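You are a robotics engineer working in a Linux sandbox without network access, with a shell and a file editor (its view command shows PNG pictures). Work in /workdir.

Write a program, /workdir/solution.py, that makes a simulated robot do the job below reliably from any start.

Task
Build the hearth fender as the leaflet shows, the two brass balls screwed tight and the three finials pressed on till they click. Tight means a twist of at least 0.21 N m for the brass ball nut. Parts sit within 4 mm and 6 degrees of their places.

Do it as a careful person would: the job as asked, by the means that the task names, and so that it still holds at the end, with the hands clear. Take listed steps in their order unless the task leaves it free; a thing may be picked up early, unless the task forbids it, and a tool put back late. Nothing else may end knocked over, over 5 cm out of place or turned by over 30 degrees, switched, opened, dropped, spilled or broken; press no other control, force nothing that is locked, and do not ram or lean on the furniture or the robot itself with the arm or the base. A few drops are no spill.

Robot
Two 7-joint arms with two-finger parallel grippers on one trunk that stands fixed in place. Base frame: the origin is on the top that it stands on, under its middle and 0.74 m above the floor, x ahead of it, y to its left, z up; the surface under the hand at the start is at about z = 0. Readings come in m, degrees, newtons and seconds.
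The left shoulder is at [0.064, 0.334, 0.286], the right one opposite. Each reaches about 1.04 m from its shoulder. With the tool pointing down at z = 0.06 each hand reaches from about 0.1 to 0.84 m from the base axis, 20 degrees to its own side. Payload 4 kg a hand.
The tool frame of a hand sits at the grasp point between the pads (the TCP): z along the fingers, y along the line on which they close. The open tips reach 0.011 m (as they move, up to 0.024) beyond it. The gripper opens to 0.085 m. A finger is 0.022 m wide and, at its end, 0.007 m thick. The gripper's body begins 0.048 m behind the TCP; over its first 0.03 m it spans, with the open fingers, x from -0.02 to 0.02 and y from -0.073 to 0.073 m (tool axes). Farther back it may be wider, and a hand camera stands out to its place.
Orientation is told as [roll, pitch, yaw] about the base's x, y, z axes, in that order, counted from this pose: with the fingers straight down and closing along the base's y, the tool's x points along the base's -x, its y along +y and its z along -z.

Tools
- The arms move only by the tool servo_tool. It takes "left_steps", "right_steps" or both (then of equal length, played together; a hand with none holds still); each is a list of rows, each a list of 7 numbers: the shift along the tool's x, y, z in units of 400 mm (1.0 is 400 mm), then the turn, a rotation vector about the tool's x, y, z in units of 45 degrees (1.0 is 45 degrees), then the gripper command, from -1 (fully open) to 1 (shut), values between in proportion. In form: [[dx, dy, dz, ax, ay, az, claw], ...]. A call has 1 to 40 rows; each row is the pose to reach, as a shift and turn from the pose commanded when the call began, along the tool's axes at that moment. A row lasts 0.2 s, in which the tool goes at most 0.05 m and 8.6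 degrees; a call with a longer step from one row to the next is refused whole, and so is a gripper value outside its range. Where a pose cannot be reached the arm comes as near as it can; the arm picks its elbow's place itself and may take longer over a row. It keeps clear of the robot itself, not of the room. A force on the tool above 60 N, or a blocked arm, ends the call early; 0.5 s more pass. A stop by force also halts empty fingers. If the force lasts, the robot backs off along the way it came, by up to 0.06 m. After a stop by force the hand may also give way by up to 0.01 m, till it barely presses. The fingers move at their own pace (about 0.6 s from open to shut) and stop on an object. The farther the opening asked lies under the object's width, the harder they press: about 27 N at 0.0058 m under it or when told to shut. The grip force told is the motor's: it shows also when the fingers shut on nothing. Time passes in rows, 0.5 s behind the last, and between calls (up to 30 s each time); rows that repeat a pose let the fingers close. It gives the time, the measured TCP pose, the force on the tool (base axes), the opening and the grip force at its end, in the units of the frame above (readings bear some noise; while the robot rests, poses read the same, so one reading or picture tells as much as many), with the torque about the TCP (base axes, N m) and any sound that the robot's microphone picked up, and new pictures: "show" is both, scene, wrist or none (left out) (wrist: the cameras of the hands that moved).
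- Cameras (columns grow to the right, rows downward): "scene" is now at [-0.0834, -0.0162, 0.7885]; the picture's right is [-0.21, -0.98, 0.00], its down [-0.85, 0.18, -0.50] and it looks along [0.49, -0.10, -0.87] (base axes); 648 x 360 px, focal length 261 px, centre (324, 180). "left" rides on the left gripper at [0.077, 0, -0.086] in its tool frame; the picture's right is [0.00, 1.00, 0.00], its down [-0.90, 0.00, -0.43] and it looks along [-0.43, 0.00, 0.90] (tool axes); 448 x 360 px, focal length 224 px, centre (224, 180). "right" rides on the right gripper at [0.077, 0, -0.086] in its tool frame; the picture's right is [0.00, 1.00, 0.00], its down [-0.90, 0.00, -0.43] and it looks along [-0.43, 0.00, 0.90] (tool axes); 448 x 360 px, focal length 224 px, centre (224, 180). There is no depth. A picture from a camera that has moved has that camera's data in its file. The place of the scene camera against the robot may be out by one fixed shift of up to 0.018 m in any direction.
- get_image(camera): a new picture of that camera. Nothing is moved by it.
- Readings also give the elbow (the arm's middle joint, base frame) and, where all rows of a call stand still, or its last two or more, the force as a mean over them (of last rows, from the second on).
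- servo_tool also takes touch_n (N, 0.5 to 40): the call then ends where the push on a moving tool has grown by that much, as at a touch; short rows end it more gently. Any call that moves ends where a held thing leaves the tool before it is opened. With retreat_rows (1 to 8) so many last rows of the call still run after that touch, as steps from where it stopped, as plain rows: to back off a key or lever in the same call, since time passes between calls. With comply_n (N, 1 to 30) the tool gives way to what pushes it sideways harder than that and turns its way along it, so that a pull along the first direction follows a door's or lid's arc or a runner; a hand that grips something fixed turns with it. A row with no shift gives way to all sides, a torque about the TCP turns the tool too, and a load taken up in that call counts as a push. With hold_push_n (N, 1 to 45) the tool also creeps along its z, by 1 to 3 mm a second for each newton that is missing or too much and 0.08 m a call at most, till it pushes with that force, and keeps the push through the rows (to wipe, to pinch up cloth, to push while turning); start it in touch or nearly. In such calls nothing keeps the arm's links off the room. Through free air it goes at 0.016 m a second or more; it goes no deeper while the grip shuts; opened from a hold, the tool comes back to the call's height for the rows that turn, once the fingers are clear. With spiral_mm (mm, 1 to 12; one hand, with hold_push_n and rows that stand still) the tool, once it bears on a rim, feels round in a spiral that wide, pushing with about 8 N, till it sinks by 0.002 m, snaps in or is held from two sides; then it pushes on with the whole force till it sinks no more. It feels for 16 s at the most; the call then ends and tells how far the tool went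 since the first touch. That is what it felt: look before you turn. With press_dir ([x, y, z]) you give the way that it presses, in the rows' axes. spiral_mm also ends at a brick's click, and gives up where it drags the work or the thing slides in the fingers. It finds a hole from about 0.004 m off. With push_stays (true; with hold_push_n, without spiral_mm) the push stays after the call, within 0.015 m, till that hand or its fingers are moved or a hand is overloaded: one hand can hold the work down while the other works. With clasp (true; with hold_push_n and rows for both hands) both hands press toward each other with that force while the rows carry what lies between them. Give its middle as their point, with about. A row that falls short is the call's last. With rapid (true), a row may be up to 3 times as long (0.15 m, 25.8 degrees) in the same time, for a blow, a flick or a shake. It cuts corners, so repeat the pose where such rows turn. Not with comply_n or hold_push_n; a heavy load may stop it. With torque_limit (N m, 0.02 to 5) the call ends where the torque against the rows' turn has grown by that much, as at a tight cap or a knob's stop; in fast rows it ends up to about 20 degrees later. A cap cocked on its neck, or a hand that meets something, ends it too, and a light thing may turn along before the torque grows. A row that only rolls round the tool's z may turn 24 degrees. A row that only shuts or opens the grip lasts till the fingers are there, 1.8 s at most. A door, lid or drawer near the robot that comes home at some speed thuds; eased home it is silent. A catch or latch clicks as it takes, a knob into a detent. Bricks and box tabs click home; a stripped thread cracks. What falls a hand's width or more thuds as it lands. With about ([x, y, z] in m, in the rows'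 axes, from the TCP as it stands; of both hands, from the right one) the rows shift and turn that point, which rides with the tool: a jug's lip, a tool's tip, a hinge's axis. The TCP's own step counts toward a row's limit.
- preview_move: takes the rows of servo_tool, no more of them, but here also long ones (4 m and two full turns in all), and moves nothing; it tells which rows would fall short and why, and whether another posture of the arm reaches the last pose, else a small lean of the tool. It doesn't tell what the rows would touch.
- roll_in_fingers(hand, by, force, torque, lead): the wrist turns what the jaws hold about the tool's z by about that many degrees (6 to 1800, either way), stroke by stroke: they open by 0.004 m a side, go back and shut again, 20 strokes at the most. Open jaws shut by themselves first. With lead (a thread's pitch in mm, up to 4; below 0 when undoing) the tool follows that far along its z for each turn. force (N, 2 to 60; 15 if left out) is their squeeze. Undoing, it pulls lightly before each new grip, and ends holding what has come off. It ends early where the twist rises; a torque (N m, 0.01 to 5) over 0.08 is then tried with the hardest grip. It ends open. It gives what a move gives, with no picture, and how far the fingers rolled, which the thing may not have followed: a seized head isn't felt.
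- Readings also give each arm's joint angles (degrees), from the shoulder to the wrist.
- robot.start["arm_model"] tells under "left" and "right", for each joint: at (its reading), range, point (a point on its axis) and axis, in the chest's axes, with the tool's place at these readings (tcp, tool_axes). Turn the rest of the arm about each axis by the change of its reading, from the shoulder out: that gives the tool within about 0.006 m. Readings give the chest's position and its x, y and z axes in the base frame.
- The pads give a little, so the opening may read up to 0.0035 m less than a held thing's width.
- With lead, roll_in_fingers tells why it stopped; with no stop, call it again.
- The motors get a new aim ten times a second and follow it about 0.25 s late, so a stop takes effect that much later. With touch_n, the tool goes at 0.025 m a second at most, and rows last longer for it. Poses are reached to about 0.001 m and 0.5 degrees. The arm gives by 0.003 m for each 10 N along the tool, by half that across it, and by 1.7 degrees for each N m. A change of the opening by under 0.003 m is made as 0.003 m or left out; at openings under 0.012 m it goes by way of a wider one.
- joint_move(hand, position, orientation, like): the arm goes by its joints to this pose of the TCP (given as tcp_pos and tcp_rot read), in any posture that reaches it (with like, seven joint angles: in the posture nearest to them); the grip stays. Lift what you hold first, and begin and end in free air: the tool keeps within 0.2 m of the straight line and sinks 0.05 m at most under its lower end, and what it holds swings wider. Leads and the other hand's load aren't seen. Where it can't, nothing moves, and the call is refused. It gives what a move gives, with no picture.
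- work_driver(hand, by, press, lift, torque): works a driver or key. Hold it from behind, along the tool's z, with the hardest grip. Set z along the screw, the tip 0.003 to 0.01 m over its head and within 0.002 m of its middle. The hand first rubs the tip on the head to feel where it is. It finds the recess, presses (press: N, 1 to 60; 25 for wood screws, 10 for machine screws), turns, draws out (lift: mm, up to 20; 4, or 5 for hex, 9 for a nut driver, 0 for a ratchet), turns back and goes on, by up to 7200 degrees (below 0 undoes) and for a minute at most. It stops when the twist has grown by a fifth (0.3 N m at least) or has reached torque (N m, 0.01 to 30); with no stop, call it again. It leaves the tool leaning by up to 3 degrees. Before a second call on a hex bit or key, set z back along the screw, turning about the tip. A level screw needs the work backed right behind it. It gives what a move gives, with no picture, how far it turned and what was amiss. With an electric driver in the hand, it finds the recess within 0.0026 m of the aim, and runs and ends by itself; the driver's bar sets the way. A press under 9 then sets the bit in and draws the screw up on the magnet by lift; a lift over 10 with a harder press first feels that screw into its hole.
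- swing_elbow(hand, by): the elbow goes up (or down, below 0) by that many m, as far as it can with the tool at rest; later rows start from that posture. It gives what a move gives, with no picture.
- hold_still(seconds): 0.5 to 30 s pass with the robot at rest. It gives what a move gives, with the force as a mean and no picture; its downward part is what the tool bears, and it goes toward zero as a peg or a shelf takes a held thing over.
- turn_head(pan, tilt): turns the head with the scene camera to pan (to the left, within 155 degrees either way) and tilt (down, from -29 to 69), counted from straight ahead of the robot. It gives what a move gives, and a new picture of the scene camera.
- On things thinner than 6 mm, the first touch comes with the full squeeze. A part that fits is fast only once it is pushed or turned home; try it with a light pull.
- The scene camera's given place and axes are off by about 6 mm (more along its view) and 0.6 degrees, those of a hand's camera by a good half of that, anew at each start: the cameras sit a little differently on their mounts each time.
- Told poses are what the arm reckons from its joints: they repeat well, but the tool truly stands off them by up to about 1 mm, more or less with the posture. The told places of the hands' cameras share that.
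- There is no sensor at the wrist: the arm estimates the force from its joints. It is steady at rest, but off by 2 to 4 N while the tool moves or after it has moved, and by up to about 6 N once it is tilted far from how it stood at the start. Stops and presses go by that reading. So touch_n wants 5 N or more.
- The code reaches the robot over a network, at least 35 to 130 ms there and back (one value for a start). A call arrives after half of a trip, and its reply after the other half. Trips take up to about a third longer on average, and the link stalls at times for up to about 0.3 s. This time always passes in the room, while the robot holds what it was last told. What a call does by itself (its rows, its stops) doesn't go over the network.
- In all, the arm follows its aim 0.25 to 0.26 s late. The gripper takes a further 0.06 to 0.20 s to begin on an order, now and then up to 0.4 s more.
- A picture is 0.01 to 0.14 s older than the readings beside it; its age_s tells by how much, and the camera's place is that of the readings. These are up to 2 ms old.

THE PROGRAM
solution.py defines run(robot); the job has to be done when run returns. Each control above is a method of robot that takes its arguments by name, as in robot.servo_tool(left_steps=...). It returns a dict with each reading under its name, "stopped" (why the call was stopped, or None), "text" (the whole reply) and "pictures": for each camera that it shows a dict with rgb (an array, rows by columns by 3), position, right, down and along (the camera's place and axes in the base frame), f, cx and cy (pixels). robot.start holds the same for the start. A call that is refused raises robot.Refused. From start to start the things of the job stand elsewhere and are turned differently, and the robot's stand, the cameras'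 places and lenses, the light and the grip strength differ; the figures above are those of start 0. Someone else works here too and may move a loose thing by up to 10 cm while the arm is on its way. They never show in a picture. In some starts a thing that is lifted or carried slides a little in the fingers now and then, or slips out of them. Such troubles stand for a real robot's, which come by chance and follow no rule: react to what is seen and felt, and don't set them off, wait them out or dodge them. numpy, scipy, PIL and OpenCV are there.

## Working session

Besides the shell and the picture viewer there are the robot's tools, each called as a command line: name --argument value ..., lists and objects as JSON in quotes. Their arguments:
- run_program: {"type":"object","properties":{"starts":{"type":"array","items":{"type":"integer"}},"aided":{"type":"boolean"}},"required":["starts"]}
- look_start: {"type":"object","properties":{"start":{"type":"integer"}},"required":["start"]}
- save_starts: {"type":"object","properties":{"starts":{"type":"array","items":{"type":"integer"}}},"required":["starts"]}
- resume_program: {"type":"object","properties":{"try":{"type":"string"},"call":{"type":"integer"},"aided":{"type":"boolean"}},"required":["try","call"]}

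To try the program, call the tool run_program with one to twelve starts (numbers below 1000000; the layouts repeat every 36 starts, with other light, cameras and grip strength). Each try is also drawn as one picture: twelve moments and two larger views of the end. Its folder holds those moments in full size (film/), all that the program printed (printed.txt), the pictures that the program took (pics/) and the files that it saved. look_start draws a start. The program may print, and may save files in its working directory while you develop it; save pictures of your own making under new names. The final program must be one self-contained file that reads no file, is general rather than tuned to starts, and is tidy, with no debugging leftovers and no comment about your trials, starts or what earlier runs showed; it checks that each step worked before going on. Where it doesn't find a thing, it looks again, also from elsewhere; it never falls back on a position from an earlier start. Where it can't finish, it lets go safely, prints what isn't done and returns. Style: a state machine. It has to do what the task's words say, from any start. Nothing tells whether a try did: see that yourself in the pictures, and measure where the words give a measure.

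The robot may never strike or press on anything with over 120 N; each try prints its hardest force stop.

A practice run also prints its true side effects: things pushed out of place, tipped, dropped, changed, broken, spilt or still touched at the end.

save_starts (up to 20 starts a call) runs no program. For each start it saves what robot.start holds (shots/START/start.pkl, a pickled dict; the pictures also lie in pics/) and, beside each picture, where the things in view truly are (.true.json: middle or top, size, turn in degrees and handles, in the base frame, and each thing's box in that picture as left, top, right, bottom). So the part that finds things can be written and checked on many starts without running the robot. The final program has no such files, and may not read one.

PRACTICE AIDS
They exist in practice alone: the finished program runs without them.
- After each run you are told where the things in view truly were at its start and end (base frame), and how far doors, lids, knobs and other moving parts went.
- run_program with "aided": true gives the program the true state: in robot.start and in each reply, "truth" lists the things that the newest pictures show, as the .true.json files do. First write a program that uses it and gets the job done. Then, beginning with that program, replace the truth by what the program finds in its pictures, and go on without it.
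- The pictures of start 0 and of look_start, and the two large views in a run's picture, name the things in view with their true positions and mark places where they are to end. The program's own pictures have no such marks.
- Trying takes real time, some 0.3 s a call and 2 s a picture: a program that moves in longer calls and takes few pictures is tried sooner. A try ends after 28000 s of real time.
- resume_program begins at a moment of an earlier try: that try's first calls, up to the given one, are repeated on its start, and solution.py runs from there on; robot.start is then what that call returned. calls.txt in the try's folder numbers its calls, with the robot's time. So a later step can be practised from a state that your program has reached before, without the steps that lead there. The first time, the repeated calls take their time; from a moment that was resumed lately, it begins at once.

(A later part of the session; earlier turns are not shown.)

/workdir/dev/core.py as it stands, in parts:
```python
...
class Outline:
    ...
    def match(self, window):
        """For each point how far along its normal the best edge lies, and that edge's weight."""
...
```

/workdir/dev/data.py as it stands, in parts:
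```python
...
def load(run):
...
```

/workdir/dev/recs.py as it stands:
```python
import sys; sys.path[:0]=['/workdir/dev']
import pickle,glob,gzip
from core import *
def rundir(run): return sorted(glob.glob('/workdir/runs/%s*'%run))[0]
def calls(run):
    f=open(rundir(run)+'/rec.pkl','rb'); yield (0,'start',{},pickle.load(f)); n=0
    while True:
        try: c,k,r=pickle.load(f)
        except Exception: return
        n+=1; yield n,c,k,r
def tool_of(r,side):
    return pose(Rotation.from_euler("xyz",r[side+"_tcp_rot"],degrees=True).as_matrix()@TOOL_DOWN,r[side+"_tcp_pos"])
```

run_program --starts '[0,1,2,3,4,7,8,10,11,12]' --aided true

```text
start 0: the program ran to its end; ended at 1520 s after 658 calls; force stops 0; side effects: none; picture: runs/015_start0/film.png
truly, at the start (base frame, m): fender base middle [0.354, -0.172, 0.023], turned -91.0 degrees; collared post middle [0.272, 0.162, 0.106], turned -68.0 degrees; twisted bar middle [0.254, 0.207, 0.106], turned -68.0 degrees; knuckled bar middle [0.319, 0.31, 0.013], turned -32.0 degrees; twisted bar middle [0.308, 0.073, 0.106], turned -68.0 degrees; collared post middle [0.29, 0.118, 0.106], turned -68.0 degrees; channel rail middle [0.233, -0.183, 0.006], turned -84.0 degrees; brass rail middle [0.461, -0.224, 0.004], turned -90.0 degrees; forged ring middle [0.173, -0.366, 0.023], turned -121.0 degrees; forged ring middle [0.345, -0.652, 0.023], turned -22.0 degrees; forged ring middle [0.58, -0.498, 0.023], turned -2.0 degrees; forged ring middle [0.392, -0.513, 0.023], turned -112.0 degrees; bud finial middle [0.115, -0.156, 0.012], turned -26.0 degrees; bud finial middle [0.343, -0.474, 0.012], turned -44.0 degrees; brass ball nut middle [0.391, -0.551, 0.018], turned -96.0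 degrees; ring block middle [0.27, -0.485, 0.008], turned -90.0 degrees
truly, at the end (base frame, m): fender base middle [0.354, -0.172, 0.023], turned -91.0 degrees; collared post middle [0.352, -0.292, 0.114], turned -93.0 degrees; twisted bar middle [0.353, -0.232, 0.114], turned 180.0 degrees; knuckled bar middle [0.354, -0.172, 0.114], turned -1.0 degrees; twisted bar middle [0.355, -0.112, 0.114], turned -90.0 degrees; collared post middle [0.355, -0.052, 0.114], turned -93.0 degrees; channel rail middle [0.354, -0.171, 0.14], turned -91.0 degrees; brass rail middle [0.353, -0.171, 0.194], turned -90.0 degrees; forged ring middle [0.354, -0.082, 0.165], turned -90.0 degrees; forged ring middle [0.353, -0.201, 0.166], turned 89.0 degrees; forged ring middle [0.353, -0.261, 0.166], turned 88.0 degrees; forged ring middle [0.354, -0.142, 0.165], turned -91.0 degrees; brass ball nut middle [0.352, -0.292, 0.215], turned 179.0 degrees; bud finial middle [0.354, -0.172, 0.219], turned 178.0 degrees; bud finial middle [0.45, 0.0, 0.021], turned 43.0 degrees; brass ball nut middle [0.355, -0.052, 0.215], turned 15.0 degrees
solution.py:1396: UserWarning: Gimbal lock detected. Setting third angle to zero since it is not possible to uniquely determine all angles.
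  if way is not None and all(self.jump(q) for q in way):
dev limit
placed 14 setbacks 1 cpu 94 real 2304 calls 658 mem 433

start 1: the program ran to its end; ended at 1481 s after 619 calls; force stops 0; side effects: none; picture: runs/015_start1/film.png
truly, at the start (base frame, m): fender base middle [0.36, 0.065, 0.023], turned -90.0 degrees; collared post middle [0.387, 0.414, 0.106], turned -85.0 degrees; twisted bar middle [0.382, 0.461, 0.106], turned -85.0 degrees; knuckled bar middle [0.206, 0.326, 0.013], turned 28.0 degrees; twisted bar middle [0.395, 0.318, 0.106], turned -85.0 degrees; collared post middle [0.391, 0.366, 0.106], turned -85.0 degrees; channel rail middle [0.256, 0.057, 0.006], turned -89.0 degrees; brass rail middle [0.472, 0.264, 0.004], turned 91.0 degrees; forged ring middle [0.103, -0.031, 0.023], turned -71.0 degrees; forged ring middle [0.164, 0.095, 0.023], turned 67.0 degrees; forged ring middle [0.336, -0.417, 0.023], turned 60.0 degrees; forged ring middle [0.202, -0.031, 0.023], turned -153.0 degrees; brass ball nut middle [0.434, -0.246, 0.018], turned 105.0 degrees; bud finial middle [0.182, -0.233, 0.012], turned 25.0 degrees; bud finial middle [0.472, 0.082, 0.012], turned -120.0 degrees; bud finial middle [0.52, -0.26, 0.012], turned 130.0 degrees
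truly, at the end (base frame, m): fender base middle [0.36, 0.065, 0.023], turned -90.0 degrees; collared post middle [0.36, 0.185, 0.114], turned -92.0 degrees; twisted bar middle [0.36, 0.005, 0.114], turned 180.0 degrees; knuckled bar middle [0.36, 0.065, 0.114], turned 90.0 degrees; twisted bar middle [0.36, 0.125, 0.114], turned -90.0 degrees; collared post middle [0.36, -0.055, 0.114], turned -92.0 degrees; channel rail middle [0.36, 0.065, 0.14], turned -90.0 degrees; brass rail middle [0.359, 0.064, 0.194], turned 90.0 degrees; forged ring middle [0.359, -0.025, 0.166], turned -90.0 degrees; forged ring middle [0.36, 0.035, 0.166], turned 90.0 degrees; forged ring middle [0.359, 0.155, 0.166], turned 90.0 degrees; forged ring middle [0.36, 0.095, 0.166], turned -90.0 degrees; brass ball nut middle [0.359, -0.055, 0.215], turned -177.0 degrees; bud finial middle [0.174, -0.19, 0.01], turned 134.0 degrees; bud finial middle [0.506, 0.072, 0.01], turned -35.0 degrees; bud finial middle [0.36, 0.065, 0.219], turned 166.0 degrees
solution.py:1396: UserWarning: Gimbal lock detected. Setting third angle to zero since it is not possible to uniquely determine all angles.
  if way is not None and all(self.jump(q) for q in way):
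dev limit
placed 14 setbacks 4 cpu 317 real 2551 calls 619 mem 372

start 2: the program ran to its end; ended at 1492 s after 656 calls; force stops 0; side effects: none; picture: runs/015_start2/film.png
truly, at the start (base frame, m): fender base middle [0.381, -0.322, 0.023], turned -90.0 degrees; collared post middle [0.382, 0.07, 0.106], turned -99.0 degrees; twisted bar middle [0.389, 0.118, 0.106], turned -99.0 degrees; knuckled bar middle [0.156, -0.042, 0.013], turned 179.0 degrees; twisted bar middle [0.367, -0.024, 0.106], turned -99.0 degrees; collared post middle [0.375, 0.023, 0.106], turned -99.0 degrees; channel rail middle [0.235, -0.285, 0.006], turned -90.0 degrees; brass rail middle [0.511, -0.197, 0.004], turned -89.0 degrees; forged ring middle [0.281, -0.3, 0.023], turned -82.0 degrees; forged ring middle [0.52, -0.572, 0.023], turned -149.0 degrees; forged ring middle [0.467, -0.632, 0.023], turned -147.0 degrees; forged ring middle [0.358, -0.663, 0.023], turned -111.0 degrees; brass ball nut middle [0.508, -0.5, 0.018], turned 154.0 degrees; bud finial middle [0.169, -0.289, 0.012], turned 77.0 degrees; bud finial middle [0.563, -0.664, 0.012], turned -135.0 degrees; bud finial middle [0.462, -0.759, 0.012], turned 45.0 degrees
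truly, at the end (base frame, m): fender base middle [0.381, -0.322, 0.023], turned -90.0 degrees; collared post middle [0.38, -0.202, 0.114], turned 178.0 degrees; twisted bar middle [0.38, -0.262, 0.114], turned -89.0 degrees; knuckled bar middle [0.381, -0.322, 0.114], turned 90.0 degrees; twisted bar middle [0.382, -0.382, 0.114], turned 180.0 degrees; collared post middle [0.382, -0.442, 0.114], turned -91.0 degrees; channel rail middle [0.381, -0.323, 0.14], turned -90.0 degrees; brass rail middle [0.381, -0.323, 0.194], turned -89.0 degrees; forged ring middle [0.38, -0.232, 0.165], turned -92.0 degrees; forged ring middle [0.381, -0.412, 0.166], turned -90.0 degrees; forged ring middle [0.382, -0.353, 0.166], turned -90.0 degrees; forged ring middle [0.381, -0.293, 0.165], turned -90.0 degrees; brass ball nut middle [0.382, -0.442, 0.215], turned 97.0 degrees; bud finial middle [0.169, -0.289, 0.012], turned 77.0 degrees; bud finial middle [0.563, -0.664, 0.012], turned -135.0 degrees; bud finial middle [0.462, -0.759, 0.012], turned 45.0 degrees
dev limit
placed 13 setbacks 1 cpu 494 real 2693 calls 656 mem 460

start 3: the program ran to its end; ended at 1510 s after 625 calls; force stops 0; side effects: none; picture: runs/015_start3/film.png
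truly, at the start (base frame, m): fender base middle [0.36, 0.065, 0.023], turned -90.0 degrees; collared post middle [0.35, 0.411, 0.106], turned -93.0 degrees; twisted bar middle [0.352, 0.459, 0.106], turned -93.0 degrees; knuckled bar middle [0.47, 0.275, 0.013], turned -55.0 degrees; twisted bar middle [0.346, 0.315, 0.106], turned -93.0 degrees; collared post middle [0.348, 0.363, 0.106], turned -93.0 degrees; channel rail middle [0.198, 0.126, 0.006], turned -74.0 degrees; brass rail middle [0.492, 0.064, 0.004], turned -99.0 degrees; forged ring middle [0.174, -0.066, 0.023], turned 108.0 degrees; forged ring middle [0.396, -0.277, 0.023], turned 3.0 degrees; forged ring middle [0.38, -0.135, 0.023], turned 85.0 degrees; forged ring middle [0.048, -0.087, 0.023], turned -55.0 degrees; brass ball nut middle [0.569, -0.236, 0.018], turned 116.0 degrees; bud finial middle [0.346, -0.351, 0.012], turned 137.0 degrees; bud finial middle [0.477, -0.122, 0.012], turned -123.0 degrees; bud finial middle [0.045, -0.206, 0.012], turned -3.0 degrees
truly, at the end (base frame, m): fender base middle [0.36, 0.065, 0.023], turned -90.0 degrees; collared post middle [0.36, 0.185, 0.114], turned 177.0 degrees; twisted bar middle [0.36, 0.125, 0.114], turned -90.0 degrees; knuckled bar middle [0.36, 0.065, 0.114], turned 90.0 degrees; twisted bar middle [0.36, 0.005, 0.114], turned -90.0 degrees; collared post middle [0.36, -0.055, 0.114], turned 177.0 degrees; channel rail middle [0.36, 0.065, 0.14], turned -90.0 degrees; brass rail middle [0.359, 0.065, 0.194], turned -90.0 degrees; forged ring middle [0.36, 0.095, 0.166], turned 90.0 degrees; forged ring middle [0.359, -0.025, 0.166], turned 90.0 degrees; forged ring middle [0.361, 0.036, 0.165], turned 90.0 degrees; forged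 ring middle [0.361, 0.154, 0.165], turned -90.0 degrees; brass ball nut middle [0.36, -0.055, 0.215], turned 108.0 degrees; bud finial middle [0.346, -0.351, 0.012], turned 137.0 degrees; bud finial middle [0.36, 0.066, 0.219], turned 164.0 degrees; bud finial middle [0.045, -0.206, 0.012], turned -3.0 degrees
solution.py:1396: UserWarning: Gimbal lock detected. Setting third angle to zero since it is not possible to uniquely determine all angles.
  if way is not None and all(self.jump(q) for q in way):
dev limit
placed 14 setbacks 1 cpu 170 real 2437 calls 625 mem 444

start 4: the program ran to its end; ended at 1499 s after 518 calls; force stops 0; side effects: jig nut was pushed out of place; jig punch was pushed out of place; jig punch was pushed out of place; jig holder was pushed out of place; picture: runs/015_start4/film.png
truly, at the start (base frame, m): fender base middle [0.361, -0.191, 0.023], turned -91.0 degrees; collared post middle [0.379, 0.147, 0.106], turned -90.0 degrees; twisted bar middle [0.379, 0.195, 0.106], turned -90.0 degrees; knuckled bar middle [0.132, 0.107, 0.013], turned 42.0 degrees; twisted bar middle [0.378, 0.051, 0.106], turned -90.0 degrees; collared post middle [0.378, 0.099, 0.106], turned -90.0 degrees; channel rail middle [0.164, -0.155, 0.006], turned 94.0 degrees; brass rail middle [0.506, -0.122, 0.004], turned -87.0 degrees; forged ring middle [0.199, -0.397, 0.023], turned 76.0 degrees; forged ring middle [0.226, -0.088, 0.023], turned 71.0 degrees; forged ring middle [0.545, -0.562, 0.023], turned -12.0 degrees; forged ring middle [0.573, -0.512, 0.023], turned -6.0 degrees; brass ball nut middle [0.479, -0.48, 0.018], turned 92.0 degrees; bud finial middle [0.375, -0.463, 0.012], turned -134.0 degrees; bud finial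 middle [0.333, -0.4, 0.012], turned 18.0 degrees; bud finial middle [0.253, -0.241, 0.012], turned 108.0 degrees
truly, at the end (base frame, m): fender base middle [0.361, -0.191, 0.023], turned -91.0 degrees; collared post middle [0.484, 0.442, 0.106], turned -73.0 degrees; twisted bar middle [0.467, 0.499, 0.106], turned -73.0 degrees; knuckled bar middle [0.364, -0.074, 0.114], turned -1.0 degrees; twisted bar middle [0.517, 0.357, 0.106], turned -73.0 degrees; collared post middle [0.495, 0.407, 0.106], turned -73.0 degrees; channel rail middle [0.164, -0.155, 0.006], turned 94.0 degrees; brass rail middle [0.506, -0.122, 0.004], turned -87.0 degrees; forged ring middle [0.199, -0.397, 0.023], turned 76.0 degrees; forged ring middle [0.226, -0.088, 0.023], turned 71.0 degrees; forged ring middle [0.545, -0.562, 0.023], turned -12.0 degrees; forged ring middle [0.573, -0.512, 0.023], turned -6.0 degrees; brass ball nut middle [0.479, -0.48, 0.018], turned 92.0 degrees; bud finial middle [0.375, -0.463, 0.012], turned -134.0 degrees; bud finial middle [0.333, -0.4, 0.012], turned 18.0 degrees; bud finial middle [0.253, -0.241, 0.012], turned 108.0 degrees
dev limit
placed 1 setbacks 0 cpu 804 real 2372 calls 518 mem 478

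start 7: the program ran to its end; ended at 1556 s after 612 calls; force stops 0; side effects: none; picture: runs/015_start7/film.png
truly, at the start (base frame, m): fender base middle [0.36, 0.065, 0.023], turned -90.0 degrees; collared post middle [0.355, 0.42, 0.106], turned -97.0 degrees; twisted bar middle [0.361, 0.467, 0.106], turned -97.0 degrees; knuckled bar middle [0.468, 0.334, 0.013], turned 4.0 degrees; twisted bar middle [0.344, 0.324, 0.106], turned -97.0 degrees; collared post middle [0.349, 0.372, 0.106], turned -97.0 degrees; channel rail middle [0.236, 0.221, 0.006], turned -95.0 degrees; brass rail middle [0.463, 0.079, 0.004], turned -91.0 degrees; forged ring middle [0.158, -0.171, 0.023], turned 0.0 degrees; forged ring middle [0.513, -0.036, 0.023], turned -105.0 degrees; forged ring middle [0.126, 0.05, 0.023], turned 67.0 degrees; forged ring middle [0.436, -0.242, 0.023], turned 45.0 degrees; brass ball nut middle [0.088, -0.231, 0.018], turned -77.0 degrees; bud finial middle [0.434, -0.137, 0.012], turned -126.0 degrees; bud finial middle [0.364, -0.27, 0.012], turned 9.0 degrees; bud finial middle [0.232, -0.09, 0.012], turned 132.0 degrees
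truly, at the end (base frame, m): fender base middle [0.36, 0.065, 0.023], turned -90.0 degrees; collared post middle [0.36, -0.055, 0.114], turned 178.0 degrees; twisted bar middle [0.36, 0.125, 0.114], turned 180.0 degrees; knuckled bar middle [0.36, 0.065, 0.114], turned 90.0 degrees; twisted bar middle [0.36, 0.005, 0.114], turned -180.0 degrees; collared post middle [0.36, 0.185, 0.114], turned 178.0 degrees; channel rail middle [0.359, 0.065, 0.14], turned -90.0 degrees; brass rail middle [0.359, 0.064, 0.194], turned -90.0 degrees; forged ring middle [0.361, 0.094, 0.166], turned 90.0 degrees; forged ring middle [0.36, 0.155, 0.166], turned -90.0 degrees; forged ring middle [0.358, 0.035, 0.166], turned 90.0 degrees; forged ring middle [0.358, -0.025, 0.166], turned 90.0 degrees; brass ball nut middle [0.359, -0.055, 0.215], turned -38.0 degrees; bud finial middle [0.434, -0.137, 0.012], turned -126.0 degrees; bud finial middle [0.36, 0.065, 0.219], turned 165.0 degrees; bud finial middle [0.232, -0.09, 0.012], turned 132.0 degrees
solution.py:1396: UserWarning: Gimbal lock detected. Setting third angle to zero since it is not possible to uniquely determine all angles.
  if way is not None and all(self.jump(q) for q in way):
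dev limit
placed 14 setbacks 3 cpu 79 real 2329 calls 612 mem 392

start 8: the program ran to its end; ended at 1415 s after 638 calls; force stops 0; side effects: none; picture: runs/015_start8/film.png
truly, at the start (base frame, m): fender base middle [0.518, -0.029, 0.023], turned -178.0 degrees; collared post middle [0.858, -0.016, 0.106], turned -180.0 degrees; twisted bar middle [0.906, -0.016, 0.106], turned -180.0 degrees; knuckled bar middle [0.765, 0.186, 0.013], turned 69.0 degrees; twisted bar middle [0.762, -0.016, 0.106], turned -180.0 degrees; collared post middle [0.81, -0.016, 0.106], turned -180.0 degrees; channel rail middle [0.609, 0.112, 0.006], turned 171.0 degrees; brass rail middle [0.528, -0.162, 0.004], turned 178.0 degrees; forged ring middle [0.184, 0.193, 0.023], turned -125.0 degrees; forged ring middle [0.252, -0.118, 0.023], turned -36.0 degrees; forged ring middle [0.101, -0.133, 0.023], turned -52.0 degrees; forged ring middle [0.372, 0.173, 0.023], turned -147.0 degrees; brass ball nut middle [0.233, -0.222, 0.018], turned -39.0 degrees; bud finial middle [0.538, 0.192, 0.012], turned 19.0 degrees; bud finial middle [0.301, -0.002, 0.012], turned 112.0 degrees; bud finial middle [0.298, 0.238, 0.012], turned 31.0 degrees
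truly, at the end (base frame, m): fender base middle [0.52, -0.024, 0.023], turned 180.0 degrees; collared post middle [0.46, -0.024, 0.114], turned -90.0 degrees; twisted bar middle [0.58, -0.024, 0.114], turned -90.0 degrees; knuckled bar middle [0.632, -0.025, 0.114], turned -90.0 degrees; twisted bar middle [0.762, -0.016, 0.106], turned -180.0 degrees; collared post middle [0.4, -0.024, 0.114], turned 180.0 degrees; channel rail middle [0.609, 0.112, 0.006], turned 171.0 degrees; brass rail middle [0.528, -0.162, 0.004], turned 178.0 degrees; forged ring middle [0.184, 0.193, 0.023], turned -125.0 degrees; forged ring middle [0.252, -0.118, 0.023], turned -36.0 degrees; forged ring middle [0.101, -0.133, 0.023], turned -52.0 degrees; forged ring middle [0.372, 0.173, 0.023], turned -147.0 degrees; brass ball nut middle [0.233, -0.222, 0.018], turned -39.0 degrees; bud finial middle [0.538, 0.192, 0.012], turned 19.0 degrees; bud finial middle [0.301, -0.002, 0.012], turned 112.0 degrees; bud finial middle [0.298, 0.238, 0.012], turned 31.0 degrees
placed 4 setbacks 2 cpu 209 real 1773 calls 638 mem 553

start 10: the program ran to its end; ended at 1513 s after 648 calls; force stops 0; side effects: none; picture: runs/015_start10/film.png
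truly, at the start (base frame, m): fender base middle [0.354, 0.175, 0.023], turned -94.0 degrees; collared post middle [0.271, 0.525, 0.106], turned -96.0 degrees; knuckled bar middle [0.452, 0.373, 0.013], turned -37.0 degrees; twisted bar middle [0.262, 0.43, 0.106], turned -96.0 degrees; collared post middle [0.267, 0.478, 0.106], turned -96.0 degrees; channel rail middle [0.241, 0.161, 0.006], turned -91.0 degrees; brass rail middle [0.49, 0.224, 0.004], turned -96.0 degrees; forged ring middle [0.594, -0.193, 0.023], turned -47.0 degrees; forged ring middle [0.179, 0.01, 0.023], turned 149.0 degrees; forged ring middle [0.143, -0.279, 0.023], turned 6.0 degrees; forged ring middle [0.315, -0.302, 0.023], turned -16.0 degrees; brass ball nut middle [0.445, -0.163, 0.018], turned -12.0 degrees; bud finial middle [0.366, -0.058, 0.012], turned 95.0 degrees; bud finial middle [0.078, 0.108, 0.012], turned -52.0 degrees; bud finial middle [0.111, -0.094, 0.012], turned -19.0 degrees; brass ball nut middle [0.331, -0.166, 0.018], turned -77.0 degrees
truly, at the end (base frame, m): fender base middle [0.354, 0.175, 0.023], turned -94.0 degrees; collared post middle [0.363, 0.295, 0.114], turned -97.0 degrees; twisted bar middle [0.358, 0.235, 0.114], turned 176.0 degrees; knuckled bar middle [0.354, 0.175, 0.114], turned 86.0 degrees; twisted bar middle [0.35, 0.115, 0.114], turned 86.0 degrees; collared post middle [0.346, 0.055, 0.114], turned 173.0 degrees; channel rail middle [0.355, 0.175, 0.14], turned -94.0 degrees; brass rail middle [0.354, 0.175, 0.194], turned -94.0 degrees; forged ring middle [0.352, 0.145, 0.165], turned -94.0 degrees; forged ring middle [0.358, 0.205, 0.166], turned -94.0 degrees; forged ring middle [0.35, 0.086, 0.166], turned -94.0 degrees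; forged ring middle [0.361, 0.265, 0.165], turned 86.0 degrees; brass ball nut middle [0.363, 0.295, 0.215], turned -10.0 degrees; bud finial middle [0.355, 0.174, 0.219], turned -35.0 degrees; bud finial middle [0.078, 0.108, 0.012], turned -52.0 degrees; bud finial middle [0.427, -0.053, 0.01], turned -56.0 degrees
dev limit
placed 14 setbacks 0 cpu 94 real 2307 calls 648 mem 406

start 11: the program ran to its end; ended at 1517 s after 623 calls; force stops 0; side effects: none; picture: runs/015_start11/film.png
truly, at the start (base frame, m): fender base middle [0.341, -0.227, 0.023], turned -93.0 degrees; collared post middle [0.335, 0.115, 0.106], turned -113.0 degrees; twisted bar middle [0.353, 0.159, 0.106], turned -113.0 degrees; knuckled bar middle [0.44, 0.044, 0.013], turned 177.0 degrees; twisted bar middle [0.297, 0.026, 0.106], turned -113.0 degrees; collared post middle [0.316, 0.071, 0.106], turned -113.0 degrees; channel rail middle [0.203, -0.288, 0.006], turned -86.0 degrees; brass rail middle [0.515, -0.155, 0.004], turned -90.0 degrees; forged ring middle [0.558, -0.521, 0.023], turned -7.0 degrees; forged ring middle [0.342, -0.588, 0.023], turned -70.0 degrees; brass ball nut middle [0.436, -0.429, 0.018], turned 71.0 degrees; bud finial middle [0.427, -0.604, 0.012], turned -11.0 degrees; bud finial middle [0.174, -0.687, 0.012], turned -77.0 degrees; bud finial middle [0.339, -0.733, 0.012], turned -150.0 degrees; fender leaflet middle [0.641, -0.235, 0.133], turned -90.0 degrees; bar block middle [0.316, 0.071, 0.02], turned -113.0 degrees
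truly, at the end (base frame, m): fender base middle [0.341, -0.227, 0.023], turned -93.0 degrees; collared post middle [0.347, -0.107, 0.114], turned 175.0 degrees; twisted bar middle [0.344, -0.167, 0.114], turned -93.0 degrees; knuckled bar middle [0.341, -0.227, 0.114], turned 178.0 degrees; twisted bar middle [0.338, -0.287, 0.114], turned -93.0 degrees; collared post middle [0.335, -0.347, 0.114], turned -96.0 degrees; channel rail middle [0.341, -0.228, 0.14], turned -93.0 degrees; brass rail middle [0.341, -0.227, 0.194], turned -93.0 degrees; forged ring middle [0.345, -0.137, 0.166], turned 85.0 degrees; forged ring middle [0.34, -0.257, 0.166], turned 88.0 degrees; forged ring middle [0.34, -0.316, 0.165], turned -93.0 degrees; forged ring middle [0.343, -0.198, 0.165], turned -93.0 degrees; brass ball nut middle [0.346, -0.107, 0.215], turned 80.0 degrees; bud finial middle [0.427, -0.604, 0.012], turned -11.0 degrees; bud finial middle [0.342, -0.227, 0.219], turned -30.0 degrees; brass ball nut middle [0.335, -0.347, 0.215], turned -1.0 degrees
dev limit
placed 14 setbacks 0 cpu 238 real 2400 calls 623 mem 464

start 12: the program ran to its end; ended at 427 s after 181 calls; force stops 5, the hardest at 65 N; side effects: none; picture: runs/015_start12/film.png
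truly, at the start (base frame, m): fender base middle [0.367, -0.021, 0.023], turned 83.0 degrees; collared post middle [0.346, 0.318, 0.106], turned -91.0 degrees; twisted bar middle [0.347, 0.366, 0.106], turned -91.0 degrees; knuckled bar middle [0.46, 0.299, 0.013], turned -165.0 degrees; twisted bar middle [0.345, 0.222, 0.106], turned -91.0 degrees; collared post middle [0.346, 0.27, 0.106], turned -91.0 degrees; channel rail middle [0.246, -0.035, 0.006], turned -89.0 degrees; brass rail middle [0.506, -0.023, 0.004], turned -91.0 degrees; forged ring middle [0.336, -0.433, 0.023], turned 101.0 degrees; forged ring middle [0.486, -0.29, 0.023], turned 67.0 degrees; forged ring middle [0.549, -0.369, 0.023], turned -47.0 degrees; brass ball nut middle [0.07, -0.23, 0.018], turned -84.0 degrees; bud finial middle [0.128, -0.158, 0.012], turned 110.0 degrees; bud finial middle [0.416, -0.285, 0.012], turned -137.0 degrees; bud finial middle [0.187, -0.129, 0.012], turned -61.0 degrees; brass ball nut middle [0.396, -0.392, 0.018], turned 30.0 degrees
truly, at the end (base frame, m): fender base middle [0.367, -0.021, 0.023], turned 83.0 degrees; collared post middle [0.382, 0.098, 0.114], turned -97.0 degrees; twisted bar middle [0.347, 0.366, 0.106], turned -91.0 degrees; knuckled bar middle [0.46, 0.299, 0.013], turned -165.0 degrees; twisted bar middle [0.345, 0.222, 0.106], turned -91.0 degrees; collared post middle [0.353, -0.14, 0.114], turned -97.0 degrees; channel rail middle [0.246, -0.035, 0.006], turned -89.0 degrees; brass rail middle [0.506, -0.023, 0.004], turned -91.0 degrees; forged ring middle [0.336, -0.433, 0.023], turned 101.0 degrees; forged ring middle [0.486, -0.29, 0.023], turned 67.0 degrees; forged ring middle [0.549, -0.369, 0.023], turned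 -47.0 degrees; brass ball nut middle [0.07, -0.23, 0.018], turned -84.0 degrees; bud finial middle [0.128, -0.158, 0.012], turned 110.0 degrees; bud finial middle [0.416, -0.285, 0.012], turned -137.0 degrees; bud finial middle [0.187, -0.129, 0.012], turned -61.0 degrees; brass ball nut middle [0.396, -0.392, 0.018], turned 30.0 degrees
dev limit
placed 2 setbacks 9 cpu 58 real 560 calls 181 mem 318
```

```bash
cd /workdir && sed -n '1~6p' /tmp/w/mon.txt | tr '\n' ';'; echo; rm -rf runs/015*/pics; for d in runs/015_*; do echo "## $d"; grep -n "SETBACK\|AID\|REFUSED\|Traceback" $d/log.txt | cut -c1-170 | head -12; done
```

```text
00:06:06 314 3669 1.29;00:09:06 1598 2386 2.91;00:12:06 1617 2367 4.16;00:15:07 1934 2050 1.54;00:18:07 1739 2245 1.12;00:21:07 1771 2212 0.50;00:24:07 1693 2291 1.05;00:27:07 1723 2261 1.01;00:30:07 1733 2251 0.70;00:33:07 1657 2327 0.04;00:36:07 1719 2264 0.62;00:39:07 1608 2376 0.37;00:42:07 1540 2444 1.22;00:45:07 1509 2475 4.70;00:48:08 688 3296 3.75;
## runs/015_start0
940:!! SETBACK the hand does not come clear
## runs/015_start1
224:  AID: load corrected
381:!! SETBACK the channel rail has slipped out
917:!! SETBACK the left arm was stopped on its way: stopped (left hand): the held thing left the tool; the commanded pose is now the measured one
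960:!! SETBACK the bud finial is not where it was
1017:!! SETBACK the bud finial has slipped out
## runs/015_start10
863:  #565 joint_move REFUSED it found no way there; nothing moved
864:  #566 joint_move REFUSED it found no way there; nothing moved
865:  #567 joint_move REFUSED it found no way there; nothing moved
## runs/015_start11
## runs/015_start12
80:!! SETBACK the left arm was stopped on its way: stopped (left hand): the force on the tool passed its limit at 65 N (the readings are from after the stop); the command
187:  AID: load corrected
221:!! SETBACK the left arm was stopped on its way: stopped (left hand): the force on the tool passed its limit at 65 N (the readings are from after the stop); the comman
228:!! SETBACK the left arm was stopped on its way: stopped (left hand): the arm was blocked (hand on something outside); the commanded pose is now the measured one
233:!! SETBACK the left arm was stopped on its way: stopped (left hand): the arm was blocked (hand on something outside); the commanded pose is now the measured one
238:!! SETBACK the left arm was stopped on its way: stopped (left hand): the force on the tool passed its limit at 60 N (the readings are from after the stop); the comman
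243:!! SETBACK the left arm was stopped on its way: stopped (left hand): the force on the tool passed its limit at 60 N (the readings are from after the stop); the comman
284:!! SETBACK the left arm was stopped on its way: stopped (left hand): the force on the tool passed its limit at 60 N (the readings are from after the stop); the comman
293:!! SETBACK the left arm was stopped on its way: stopped (left hand): the arm was blocked (hand on something outside); the commanded pose is now the measured one
301:!! SETBACK the left arm was stopped on its way: stopped (left hand): the arm was blocked (forearm on something outside); the commanded pose is now the measured one
## runs/015_start2
23:  #23 joint_move REFUSED it found no way there; nothing moved
24:!! SETBACK the left arm finds no way up
272:  #199 joint_move REFUSED it found no way there; nothing moved
273:  #200 joint_move REFUSED it found no way there; nothing moved
## runs/015_start3
937:!! SETBACK the hand does not come clear
## runs/015_start4
## runs/015_start7
730:!! SETBACK the fingers did not shut on the brass ball nut
841:  AID: load corrected
884:!! SETBACK the bud finial is not where it was
966:!! SETBACK the hand does not come clear
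## runs/015_start8
293:!! SETBACK the collared post does not go in
698:!! SETBACK the right arm was stopped on its way: stopped (right hand): the arm was blocked (upper arm on something outside); the commanded pose is now the measured on
```

```bash
cd /workdir && cat > dev/slides.py <<'E'
import sys,glob,re,numpy as np
for d in sorted(glob.glob('/workdir/runs/%s*'%sys.argv[1])):
    seq=[]
    def flush():
        if len(seq)>1:
            e=np.array([s[2] for s in seq]); t=np.array([s[3]-s[4] for s in seq])
            if np.abs(e-e[0]).max()>float(sys.argv[2]) or np.abs(t).max()>3.5:
                print(d[-6:],seq[0][1][:9],' | '.join('%s %.0f,%.0f,%.0f t%+.0f'%(s[0][-6:],*s[2],s[3]-s[4]) for s in seq))
        seq.clear()
    for l in open(d+'/log.txt'):
        m=re.match(r'  TRUE (before \w+|\w+) (.*) in tool (\[.*\]) tilt (\S+) believed (\S+)',l)
        if m:
            if m[1]=='before lift': flush()
            b=float(m[5]); t=float(m[4])
            if 'ring' in m[2]: t=b=0
            if 'brass rail' in m[2] and b>90: b=180-b
            seq.append((m[1],m[2],eval(m[3]),t,b))
    flush()
E
python3 dev/slides.py 015 3
```

```text
start0 bud finia e lift 1,2,1 t+0 | lifted 1,2,1 t+0 | side 1,-1,1 t+1 | elease 1,-0,1 t+0
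start1 collared  e lift -2,-1,0 t+1 | lifted -2,-0,1 t+1 | side -2,-0,3 t+0 | over -2,-2,4 t+0 | over -2,-2,2 t+0 | elease -2,-2,3 t+1
start1 knuckled  e lift 1,-0,2 t+0 | lifted 0,-0,1 t+0 | side 2,0,5 t+4 | over 1,1,1 t+0 | over 1,0,1 t+0 | elease 2,0,1 t+0
start1 channel r e lift -1,0,0 t+0 | lifted -1,-0,1 t+0 | side -2,0,1 t+0 | over -1,-2,-0 t+0 | elease -2,-3,0 t+0
start1 brass bal e lift -2,0,-3 t-19 | lifted -2,-0,-2 t-19 | side -2,0,-2 t+19 | over -2,1,-2 t+19 |  screw -2,1,-3 t+16 | elease 1,0,-1 t-1
tart10 brass bal e lift -2,0,-0 t+0 | lifted -2,0,0 t+0 | side -2,1,0 t+0 | over -2,-1,0 t+1 |  screw -2,-2,-0 t+0 | elease 1,-2,-1 t-1
tart12 collared  e lift -0,-0,0 t+1 | lifted 1,-0,17 t+0 | side 1,0,17 t+0 | over 1,1,0 t+1 | over 1,1,1 t+1 | elease 1,0,0 t+0
start3 brass rai e lift -2,0,1 t-3 | lifted -2,0,2 t-3 | side -2,0,1 t+3 | over -1,-1,1 t+2 | elease -2,-1,1 t+0 | side 1,1,-0 t+0 | side 1,1,0 t+0 |  screw 0,0,-0 t+0
start7 brass rai e lift 1,0,0 t-4 | lifted 2,0,0 t-4 | side 2,0,0 t+3 | over 2,1,-0 t+3 | elease 1,1,0 t+3
start7 brass bal e lift -4,-1,-0 t-27 | lifted -4,-0,0 t-27 | side -4,-0,-0 t+27 | over -0,2,-0 t+26 |  screw -0,1,-0 t+27 | elease 3,2,-2 t+0
```

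```bash
cd /workdir/runs/015_start12 && sed -n '1,100p' log.txt | grep -v "pic \|^    [a-z]* [a-z]* \[" | cut -c1-200 | sed -n '1,12p;36,75p'; sed -n '205,232p' log.txt | cut -c1-200
```

```text
== begin cpu 0 real 0
  #1 joint l t8 [0.422, 0.329, 0.8689] [0.7, 80.1, -179.3] F [-1.0, 0.7, -1.6] g 0.0851  
  #2 joint r t12 [0.5526, -0.2739, 0.4419] [25.7, -3.8, -92.6] F [-1.1, 1.4, -1.3] g 0.0851  
  #3 joint r t16 [0.4227, -0.3288, 0.8679] [0.6, 79.9, -179.5] F [-1.9, 0.9, -0.4] g 0.0851  
== survey cpu 1 real 19
  #6 joint l t22 [0.3427, 0.0884, 0.6292] [18.3, 40.4, 171.6] F [-1.3, 0.4, -0.2] g 0.0851  
  #7 joint l t25 [0.1197, 0.0653, 0.4602] [0.0, 11.7, 150.0] F [1.2, 0.2, 0.0] g 0.0851  
  #8 joint l t27 [0.0932, 0.1828, 0.3404] [0.1, 11.7, 150.0] F [0.2, 0.6, 1.5] g 0.0851  
  #10 joint l t30 [0.3095, 0.1275, 0.3397] [-0.1, 11.4, -150.0] F [-0.8, 2.1, 0.7] g 0.0851  
  #12 joint l t32 [0.5242, 0.1306, 0.3405] [-0.2, 11.3, -150.1] F [-0.3, 1.8, 0.2] g 0.0851  
  #14 joint l t35 [0.5206, 0.3804, 0.3409] [-0.2, 11.4, -150.1] F [-0.2, 0.8, 0.1] g 0.0851  
  #16 joint l t40 [0.3558, 0.3476, 0.3402] [0.0, 11.5, -90.0] F [-0.3, 0.8, 1.3] g 0.0851  
  #62 joint l t165 [0.3216, 0.2277, 0.3029] [-0.3, -18.7, 60.1] F [-0.6, 1.1, 0.2] g 0.0851  
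  #64 joint l t171 [0.3966, 0.2702, 0.3026] [0.2, -18.3, 179.8] F [0.0, -0.8, 0.3] g 0.0851  
  #66 joint l t173 [0.4862, 0.3024, 0.1706] [0.2, -18.7, 179.9] F [-0.2, -0.5, -0.4] g 0.0851  
  #68 joint l t178 [0.4492, 0.2807, 0.1721] [0.0, -18.5, 60.1] F [-1.0, 1.1, 0.3] g 0.0851  
  #70 joint l t184 [0.3588, 0.3284, 0.6033] [0.1, 18.2, -179.8] F [0.2, 0.5, 0.8] g 0.0851  
  #71 joint l t188 [0.4618, 0.3263, 0.1711] [0.1, -18.4, -90.1] F [0.4, 0.9, -0.7] g 0.0851  
  #73 joint l t192 [0.7326, 0.4203, 0.166] [0.0, -18.4, -30.0] F [0.2, 1.3, -1.0] g 0.0851  
  #75 joint l t199 [0.7212, 0.403, 0.1641] [3.0, 3.2, -146.0] F [-20.7, 11.3, 0.0] g 0.0851  
  #76 joint l t201 [0.7126, 0.4291, 0.1706] [3.0, 5.0, -175.4] F [-36.3, 20.0, -8.9] g 0.0851  
  #77 joint l t205 [0.7062, 0.3616, 0.1791] [-1.0, -0.2, -125.0] F [-36.4, -14.0, 10.0] g 0.084  
  #78 joint l t211 [0.7221, 0.4453, 0.1864] [0.0, 7.7, 152.6] F [-36.5, 21.2, -5.3] g 0.0851  
  #79 joint l t213 [0.7396, 0.4516, 0.1967] [-4.4, 5.8, 128.6] F [-2.5, 1.9, 0.2] g 0.0851  stops so far: 1, the hardest at 65 N / stopped (left hand): the force on the tool passed its limit at 65 N (
!! SETBACK the left arm was stopped on its way: stopped (left hand): the force on the tool passed its limit at 65 N (the readings are from after the stop); the commanded pose is now the measured one
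PRINT Setback: the left arm was stopped on its way: stopped (left hand): the force on the tool passed its limit at 65 N (the readings are from after the stop); the commanded pose is now the measured o
== recover cpu 48 real 339
  #80 servo l t217 [0.7334, 0.4542, 0.2554] [-5.4, 2.7, 127.6] F [-0.3, 0.1, 0.2] g 0.0851 {'touch_n': 15} stops so far: 1, the hardest at 65 N
    leaflet [0.64, -0.036, 0.133] z[-0.0, -0.0, 1.0] 0.97
    leaflet [0.165, -0.714, 0.132] z[0.0, -0.0, 1.0] 0.61
    brass ball nut [0.396, -0.392, 0.017] z[-0.0, 0.0, 1.0] 0.91
    brass ball nut [0.071, -0.23, 0.017] z[0.0, 0.0, 1.0] 0.95
  TRUE before release collared post in tool [0.8, 0.5, 0.4] tilt 0 believed 0 gap 0.012
== release cpu 50 real 460
  #140 servo l t320 [0.3814, 0.0987, 0.1983] [-0.2, -0.5, 83.4] F [0.6, 1.0, -0.4] g 0.0275  stops so far: 1, the hardest at 65 N
  #141 servo l t324 [0.3811, 0.0985, 0.2682] [-0.2, -0.5, 83.4] F [-0.7, 0.7, 0.2] g 0.0275 {'touch_n': 15} stops so far: 1, the hardest at 65 N
== verify cpu 50 real 464
  #142 pic left
  #143 servo l t326 [0.3811, 0.0986, 0.2677] [-0.1, -0.5, 83.4] F [-0.7, 0.7, 0.2] g 0.0851  stops so far: 1, the hardest at 65 N
  #144 joint l t333 [0.3942, 0.1203, 0.2733] [-0.2, -18.4, -119.8] F [0.4, -0.8, -1.2] g 0.0851  stops so far: 1, the hardest at 65 N
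  #145 pic left
  sits 1 True [[0.76, 161.0], [0.74, 261.0]] err [0.2, 0.5, 0.0]
PRINT Step 2: a collared post is in place
== choose cpu 51 real 472
  move knuckled bar [0.754, 0.407, 0.007] z[0.03, 1.0, -0.05] 0.60 left to [0.45, 0.098, 0.022] cost 3.4 grip [-0.02, 0.0, 0.115] lean 3 open 0.036000000000000004
== approach cpu 52 real 474
  #146 servo l t336 [0.3942, 0.1202, 0.2734] [-0.2, -18.4, -119.9] F [0.3, -0.8, -1.2] g 0.0355  stops so far: 1, the hardest at 65 N
  #147 joint l t340 [0.7358, 0.3203, 0.1422] [4.3, -4.3, -100.7] F [-0.6, -0.7, 0.0] g 0.0355  stops so far: 2, the hardest at 65 N / stopped (left hand): the force on the tool passed its limit at 65 
!! SETBACK the left arm was stopped on its way: stopped (left hand): the force on the tool passed its limit at 65 N (the readings are from after the stop); the commanded pose is now the measured one
PRINT Setback: the left arm was stopped on its way: stopped (left hand): the force on the tool passed its limit at 65 N (the readings are from after the stop); the commanded pose is now the measured o
== recover cpu 52 real 480
  #148 servo l t341 [0.7347, 0.3189, 0.1412] [3.3, -4.9, -100.0] F [-2.7, 0.0, -1.8] g 0.0451  stops so far: 2, the hardest at 65 N
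  #149 servo l t344 [0.7322, 0.3207, 0.2008] [2.9, -4.4, -100.8] F [0.1, -4.5, -1.9] g 0.0451 {'touch_n': 15} stops so far: 2, the hardest at 65 N
  #150 servo l t346 [0.7276, 0.3197, 0.1976] [2.8, -4.2, -100.8] F [-13.5, -0.1, -1.3] g 0.0824  stops so far: 2, the hardest at 65 N
  #151 joint l t348 [0.7258, 0.2914, 0.2101] [-0.1, -13.9, -87.1] F [-10.1, 3.8, 1.9] g 0.084  stops so far: 3, the hardest at 65 N / stopped (left hand): the arm was blocked (hand on something outsid
!! SETBACK the left arm was stopped on its way: stopped (left hand): the arm was blocked (hand on something outside); the commanded pose is now the measured one
PRINT Setback: the left arm was stopped on its way: stopped (left hand): the arm was blocked (hand on something outside); the commanded pose is now the measured one
== recover cpu 52 real 486
  #152 servo l t350 [0.7259, 0.287, 0.2222] [0.2, -16.3, -86.4] F [-2.8, 0.2, 0.0] g 0.0851 {'touch_n': 15} stops so far: 3, the hardest at 65 N / stopped in row 2 (left hand): TOUCH
  #153 joint l t351 [0.7253, 0.284, 0.2265] [-1.8, -15.1, -81.3] F [-2.9, -4.0, 0.2] g 0.084  stops so far: 4, the hardest at 65 N / stopped (left hand): the arm was blocked (hand on something outside
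```

View /workdir/runs/015_start12/film.png

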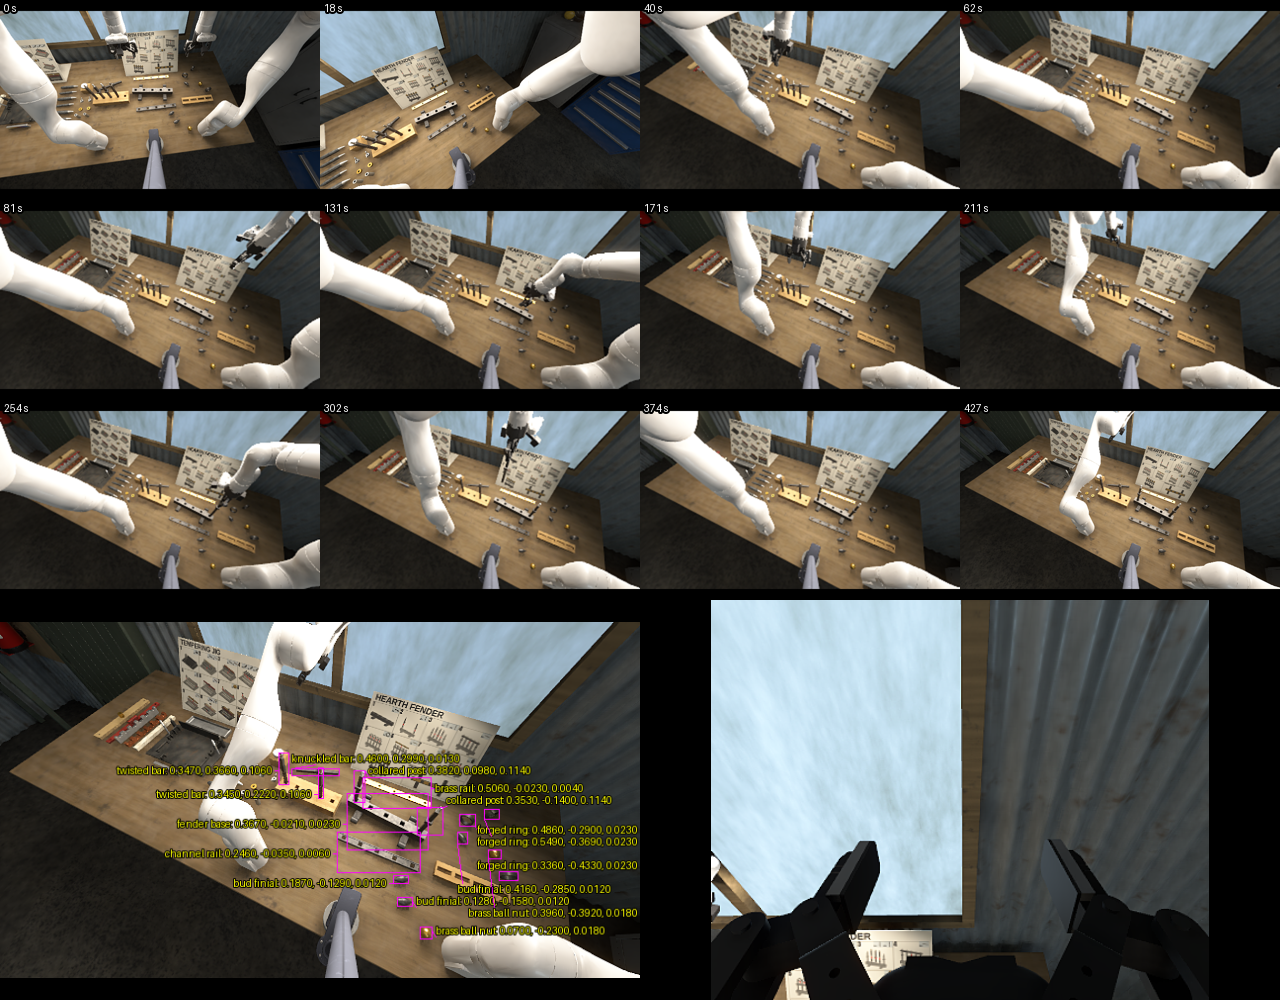

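```bash
cd /workdir && cat > /tmp/w/b.py <<'E'
import sys; sys.path[:0]=['/workdir/dev']
from recs import *
for d in sorted(glob.glob('/workdir/runs/015*')):
    s=pickle.load(gzip.open(sorted(glob.glob(d+'/snap*'))[0])); ax,lo,hi,wall=s['bench']
    print(d[-7:],ax[1].round(3),lo.round(3),hi.round(3),round(wall[3],3),[(np.round((p[:3,3]+0.193*p[:3,1])@ax[1],3),round(sc,2)) for n,p,sc in s['things'] if n=='leaflet'],[ (np.round(s['cams'][k][0][:3,3]*1000,1).tolist()) for k in s['cams']])
E
python3 /tmp/w/b.py; grep -A24 "== recover" runs/015_start12/log.txt | head -26 | cut -c1-100 | grep "^    "
```

```text
_start0 [1.    0.007 0.   ] [-0.712 -0.07 ] [0.77  0.747] 0.782 [(np.float64(0.705), np.float64(0.98)), (np.float64(0.744), np.float64(0.43))] [[1.0, 1.4, 3.4], [0.7, -0.3, 5.5]]
_start1 [1. 0. 0.] [-0.856 -0.064] [0.52 0.76] 0.795 [(np.float64(0.73), np.float64(0.98)), (np.float64(0.748), np.float64(0.35))] [[-1.9, -0.6, -2.6], [-2.5, 0.4, -1.4]]
start10 [-1.     0.003 -0.   ] [-0.431 -0.758] [0.954 0.066] 0.101 [(np.float64(-0.75), np.float64(0.94))] [[1.0, -1.5, 5.1], [-0.0, 4.9, -10.2]]
start11 [-1. -0. -0.] [-0.824 -0.736] [0.688 0.064] 0.099 [(np.float64(-0.737), np.float64(0.98)), (np.float64(-0.733), np.float64(0.42))] [[0.9, -1.3, -4.2], [-6.7, -1.6, -5.1]]
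start12 [-1.    -0.014 -0.   ] [-0.749 -0.777] [0.769 0.054] 0.089 [(np.float64(-0.737), np.float64(0.97)), (np.float64(-0.153), np.float64(0.61))] [[-2.7, 0.7, 0.2], [0.6, -1.4, -10.9]]
_start2 [1.    0.007 0.   ] [-0.68  -0.063] [0.89  0.755] 0.79 [(np.float64(0.739), np.float64(0.93)), (np.float64(0.742), np.float64(0.81))] [[1.0, 2.3, 8.1], [-0.6, -3.0, -3.7]]
_start3 [-1.    -0.014 -0.   ] [-0.524 -0.762] [0.857 0.062] 0.097 [(np.float64(-0.747), np.float64(0.98))] [[-1.6, -0.6, 6.1], [2.3, -0.1, 4.6]]
_start4 [1.   0.01 0.  ] [-0.696 -0.062] [0.386 0.5  ] 0.535 [(np.float64(0.425), np.float64(0.52))] [[-0.9, 6.2, 0.1], [0.2, 1.1, 3.9]]
_start7 [ 1.    -0.007  0.   ] [-0.675 -0.058] [0.52  0.747] 0.782 [(np.float64(0.743), np.float64(0.99))] [[-1.4, -2.2, -5.2], [0.4, 2.4, -0.5]]
_start8 [ 0.007 -1.    -0.   ] [-1.434 -0.42 ] [0.071 0.393] 0.428 [(np.float64(0.388), np.float64(0.98))] [[-2.7, -1.9, -6.9], [2.6, -8.5, 3.6]]
    fender base [0.368, -0.021, 0.023] z[0.0, 0.0, 1.0] 0.69
    leaflet [0.64, -0.036, 0.133] z[-0.0, -0.0, 1.0] 0.97
    leaflet [0.165, -0.714, 0.132] z[0.0, -0.0, 1.0] 0.61
    bar block [0.347, 0.27, 0.02] z[-0.0, -0.0, 1.0] 0.83
    ring block [0.27, -0.335, 0.008] z[0.0, 0.0, 1.0] 0.95
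    channel rail [0.247, -0.036, 0.006] z[0.0, 0.0, 1.0] 0.89
    brass rail [0.506, -0.024, 0.004] z[0.0, 0.0, 1.0] 0.69
    collared post [0.348, 0.318, 0.106] z[-0.0, 0.0, 1.0] 0.46
    collared post [0.347, 0.27, 0.106] z[-0.0, -0.0, 1.0] 0.44
    twisted bar [0.348, 0.365, 0.106] z[0.0, 0.01, 1.0] 0.42
    twisted bar [0.461, 0.302, 0.012] z[-0.26, 0.96, -0.09] 0.86
    knuckled bar [0.754, 0.407, 0.007] z[0.03, 1.0, -0.05] 0.60
    brass ball nut [0.396, -0.392, 0.017] z[-0.0, 0.0, 1.0] 0.91
    brass ball nut [0.071, -0.23, 0.017] z[0.0, 0.0, 1.0] 0.95
    forged ring [0.548, -0.37, 0.023] z[-0.73, -0.68, -0.0] 0.93
    forged ring [0.167, -0.461, 0.023] z[0.85, 0.53, 0.0] 0.97
    forged ring [0.486, -0.291, 0.023] z[-0.92, 0.4, -0.0] 0.93
    forged ring [0.336, -0.433, 0.023] z[-0.98, -0.21, 0.0] 0.95
    bud finial [0.187, -0.13, 0.012] z[-0.46, 0.89, 0.02] 0.97
    bud finial [0.416, -0.286, 0.012] z[0.71, 0.7, 0.02] 0.99
    bud finial [0.128, -0.158, 0.012] z[0.35, -0.94, 0.02] 0.99
    clutter 113552 cams ['[-2.7, 0.7, 0.2] [0.4, -0.5, -0.1]', '[0.6, -1.4, -10.9] [-0.2, -0.2, 0.6]
```

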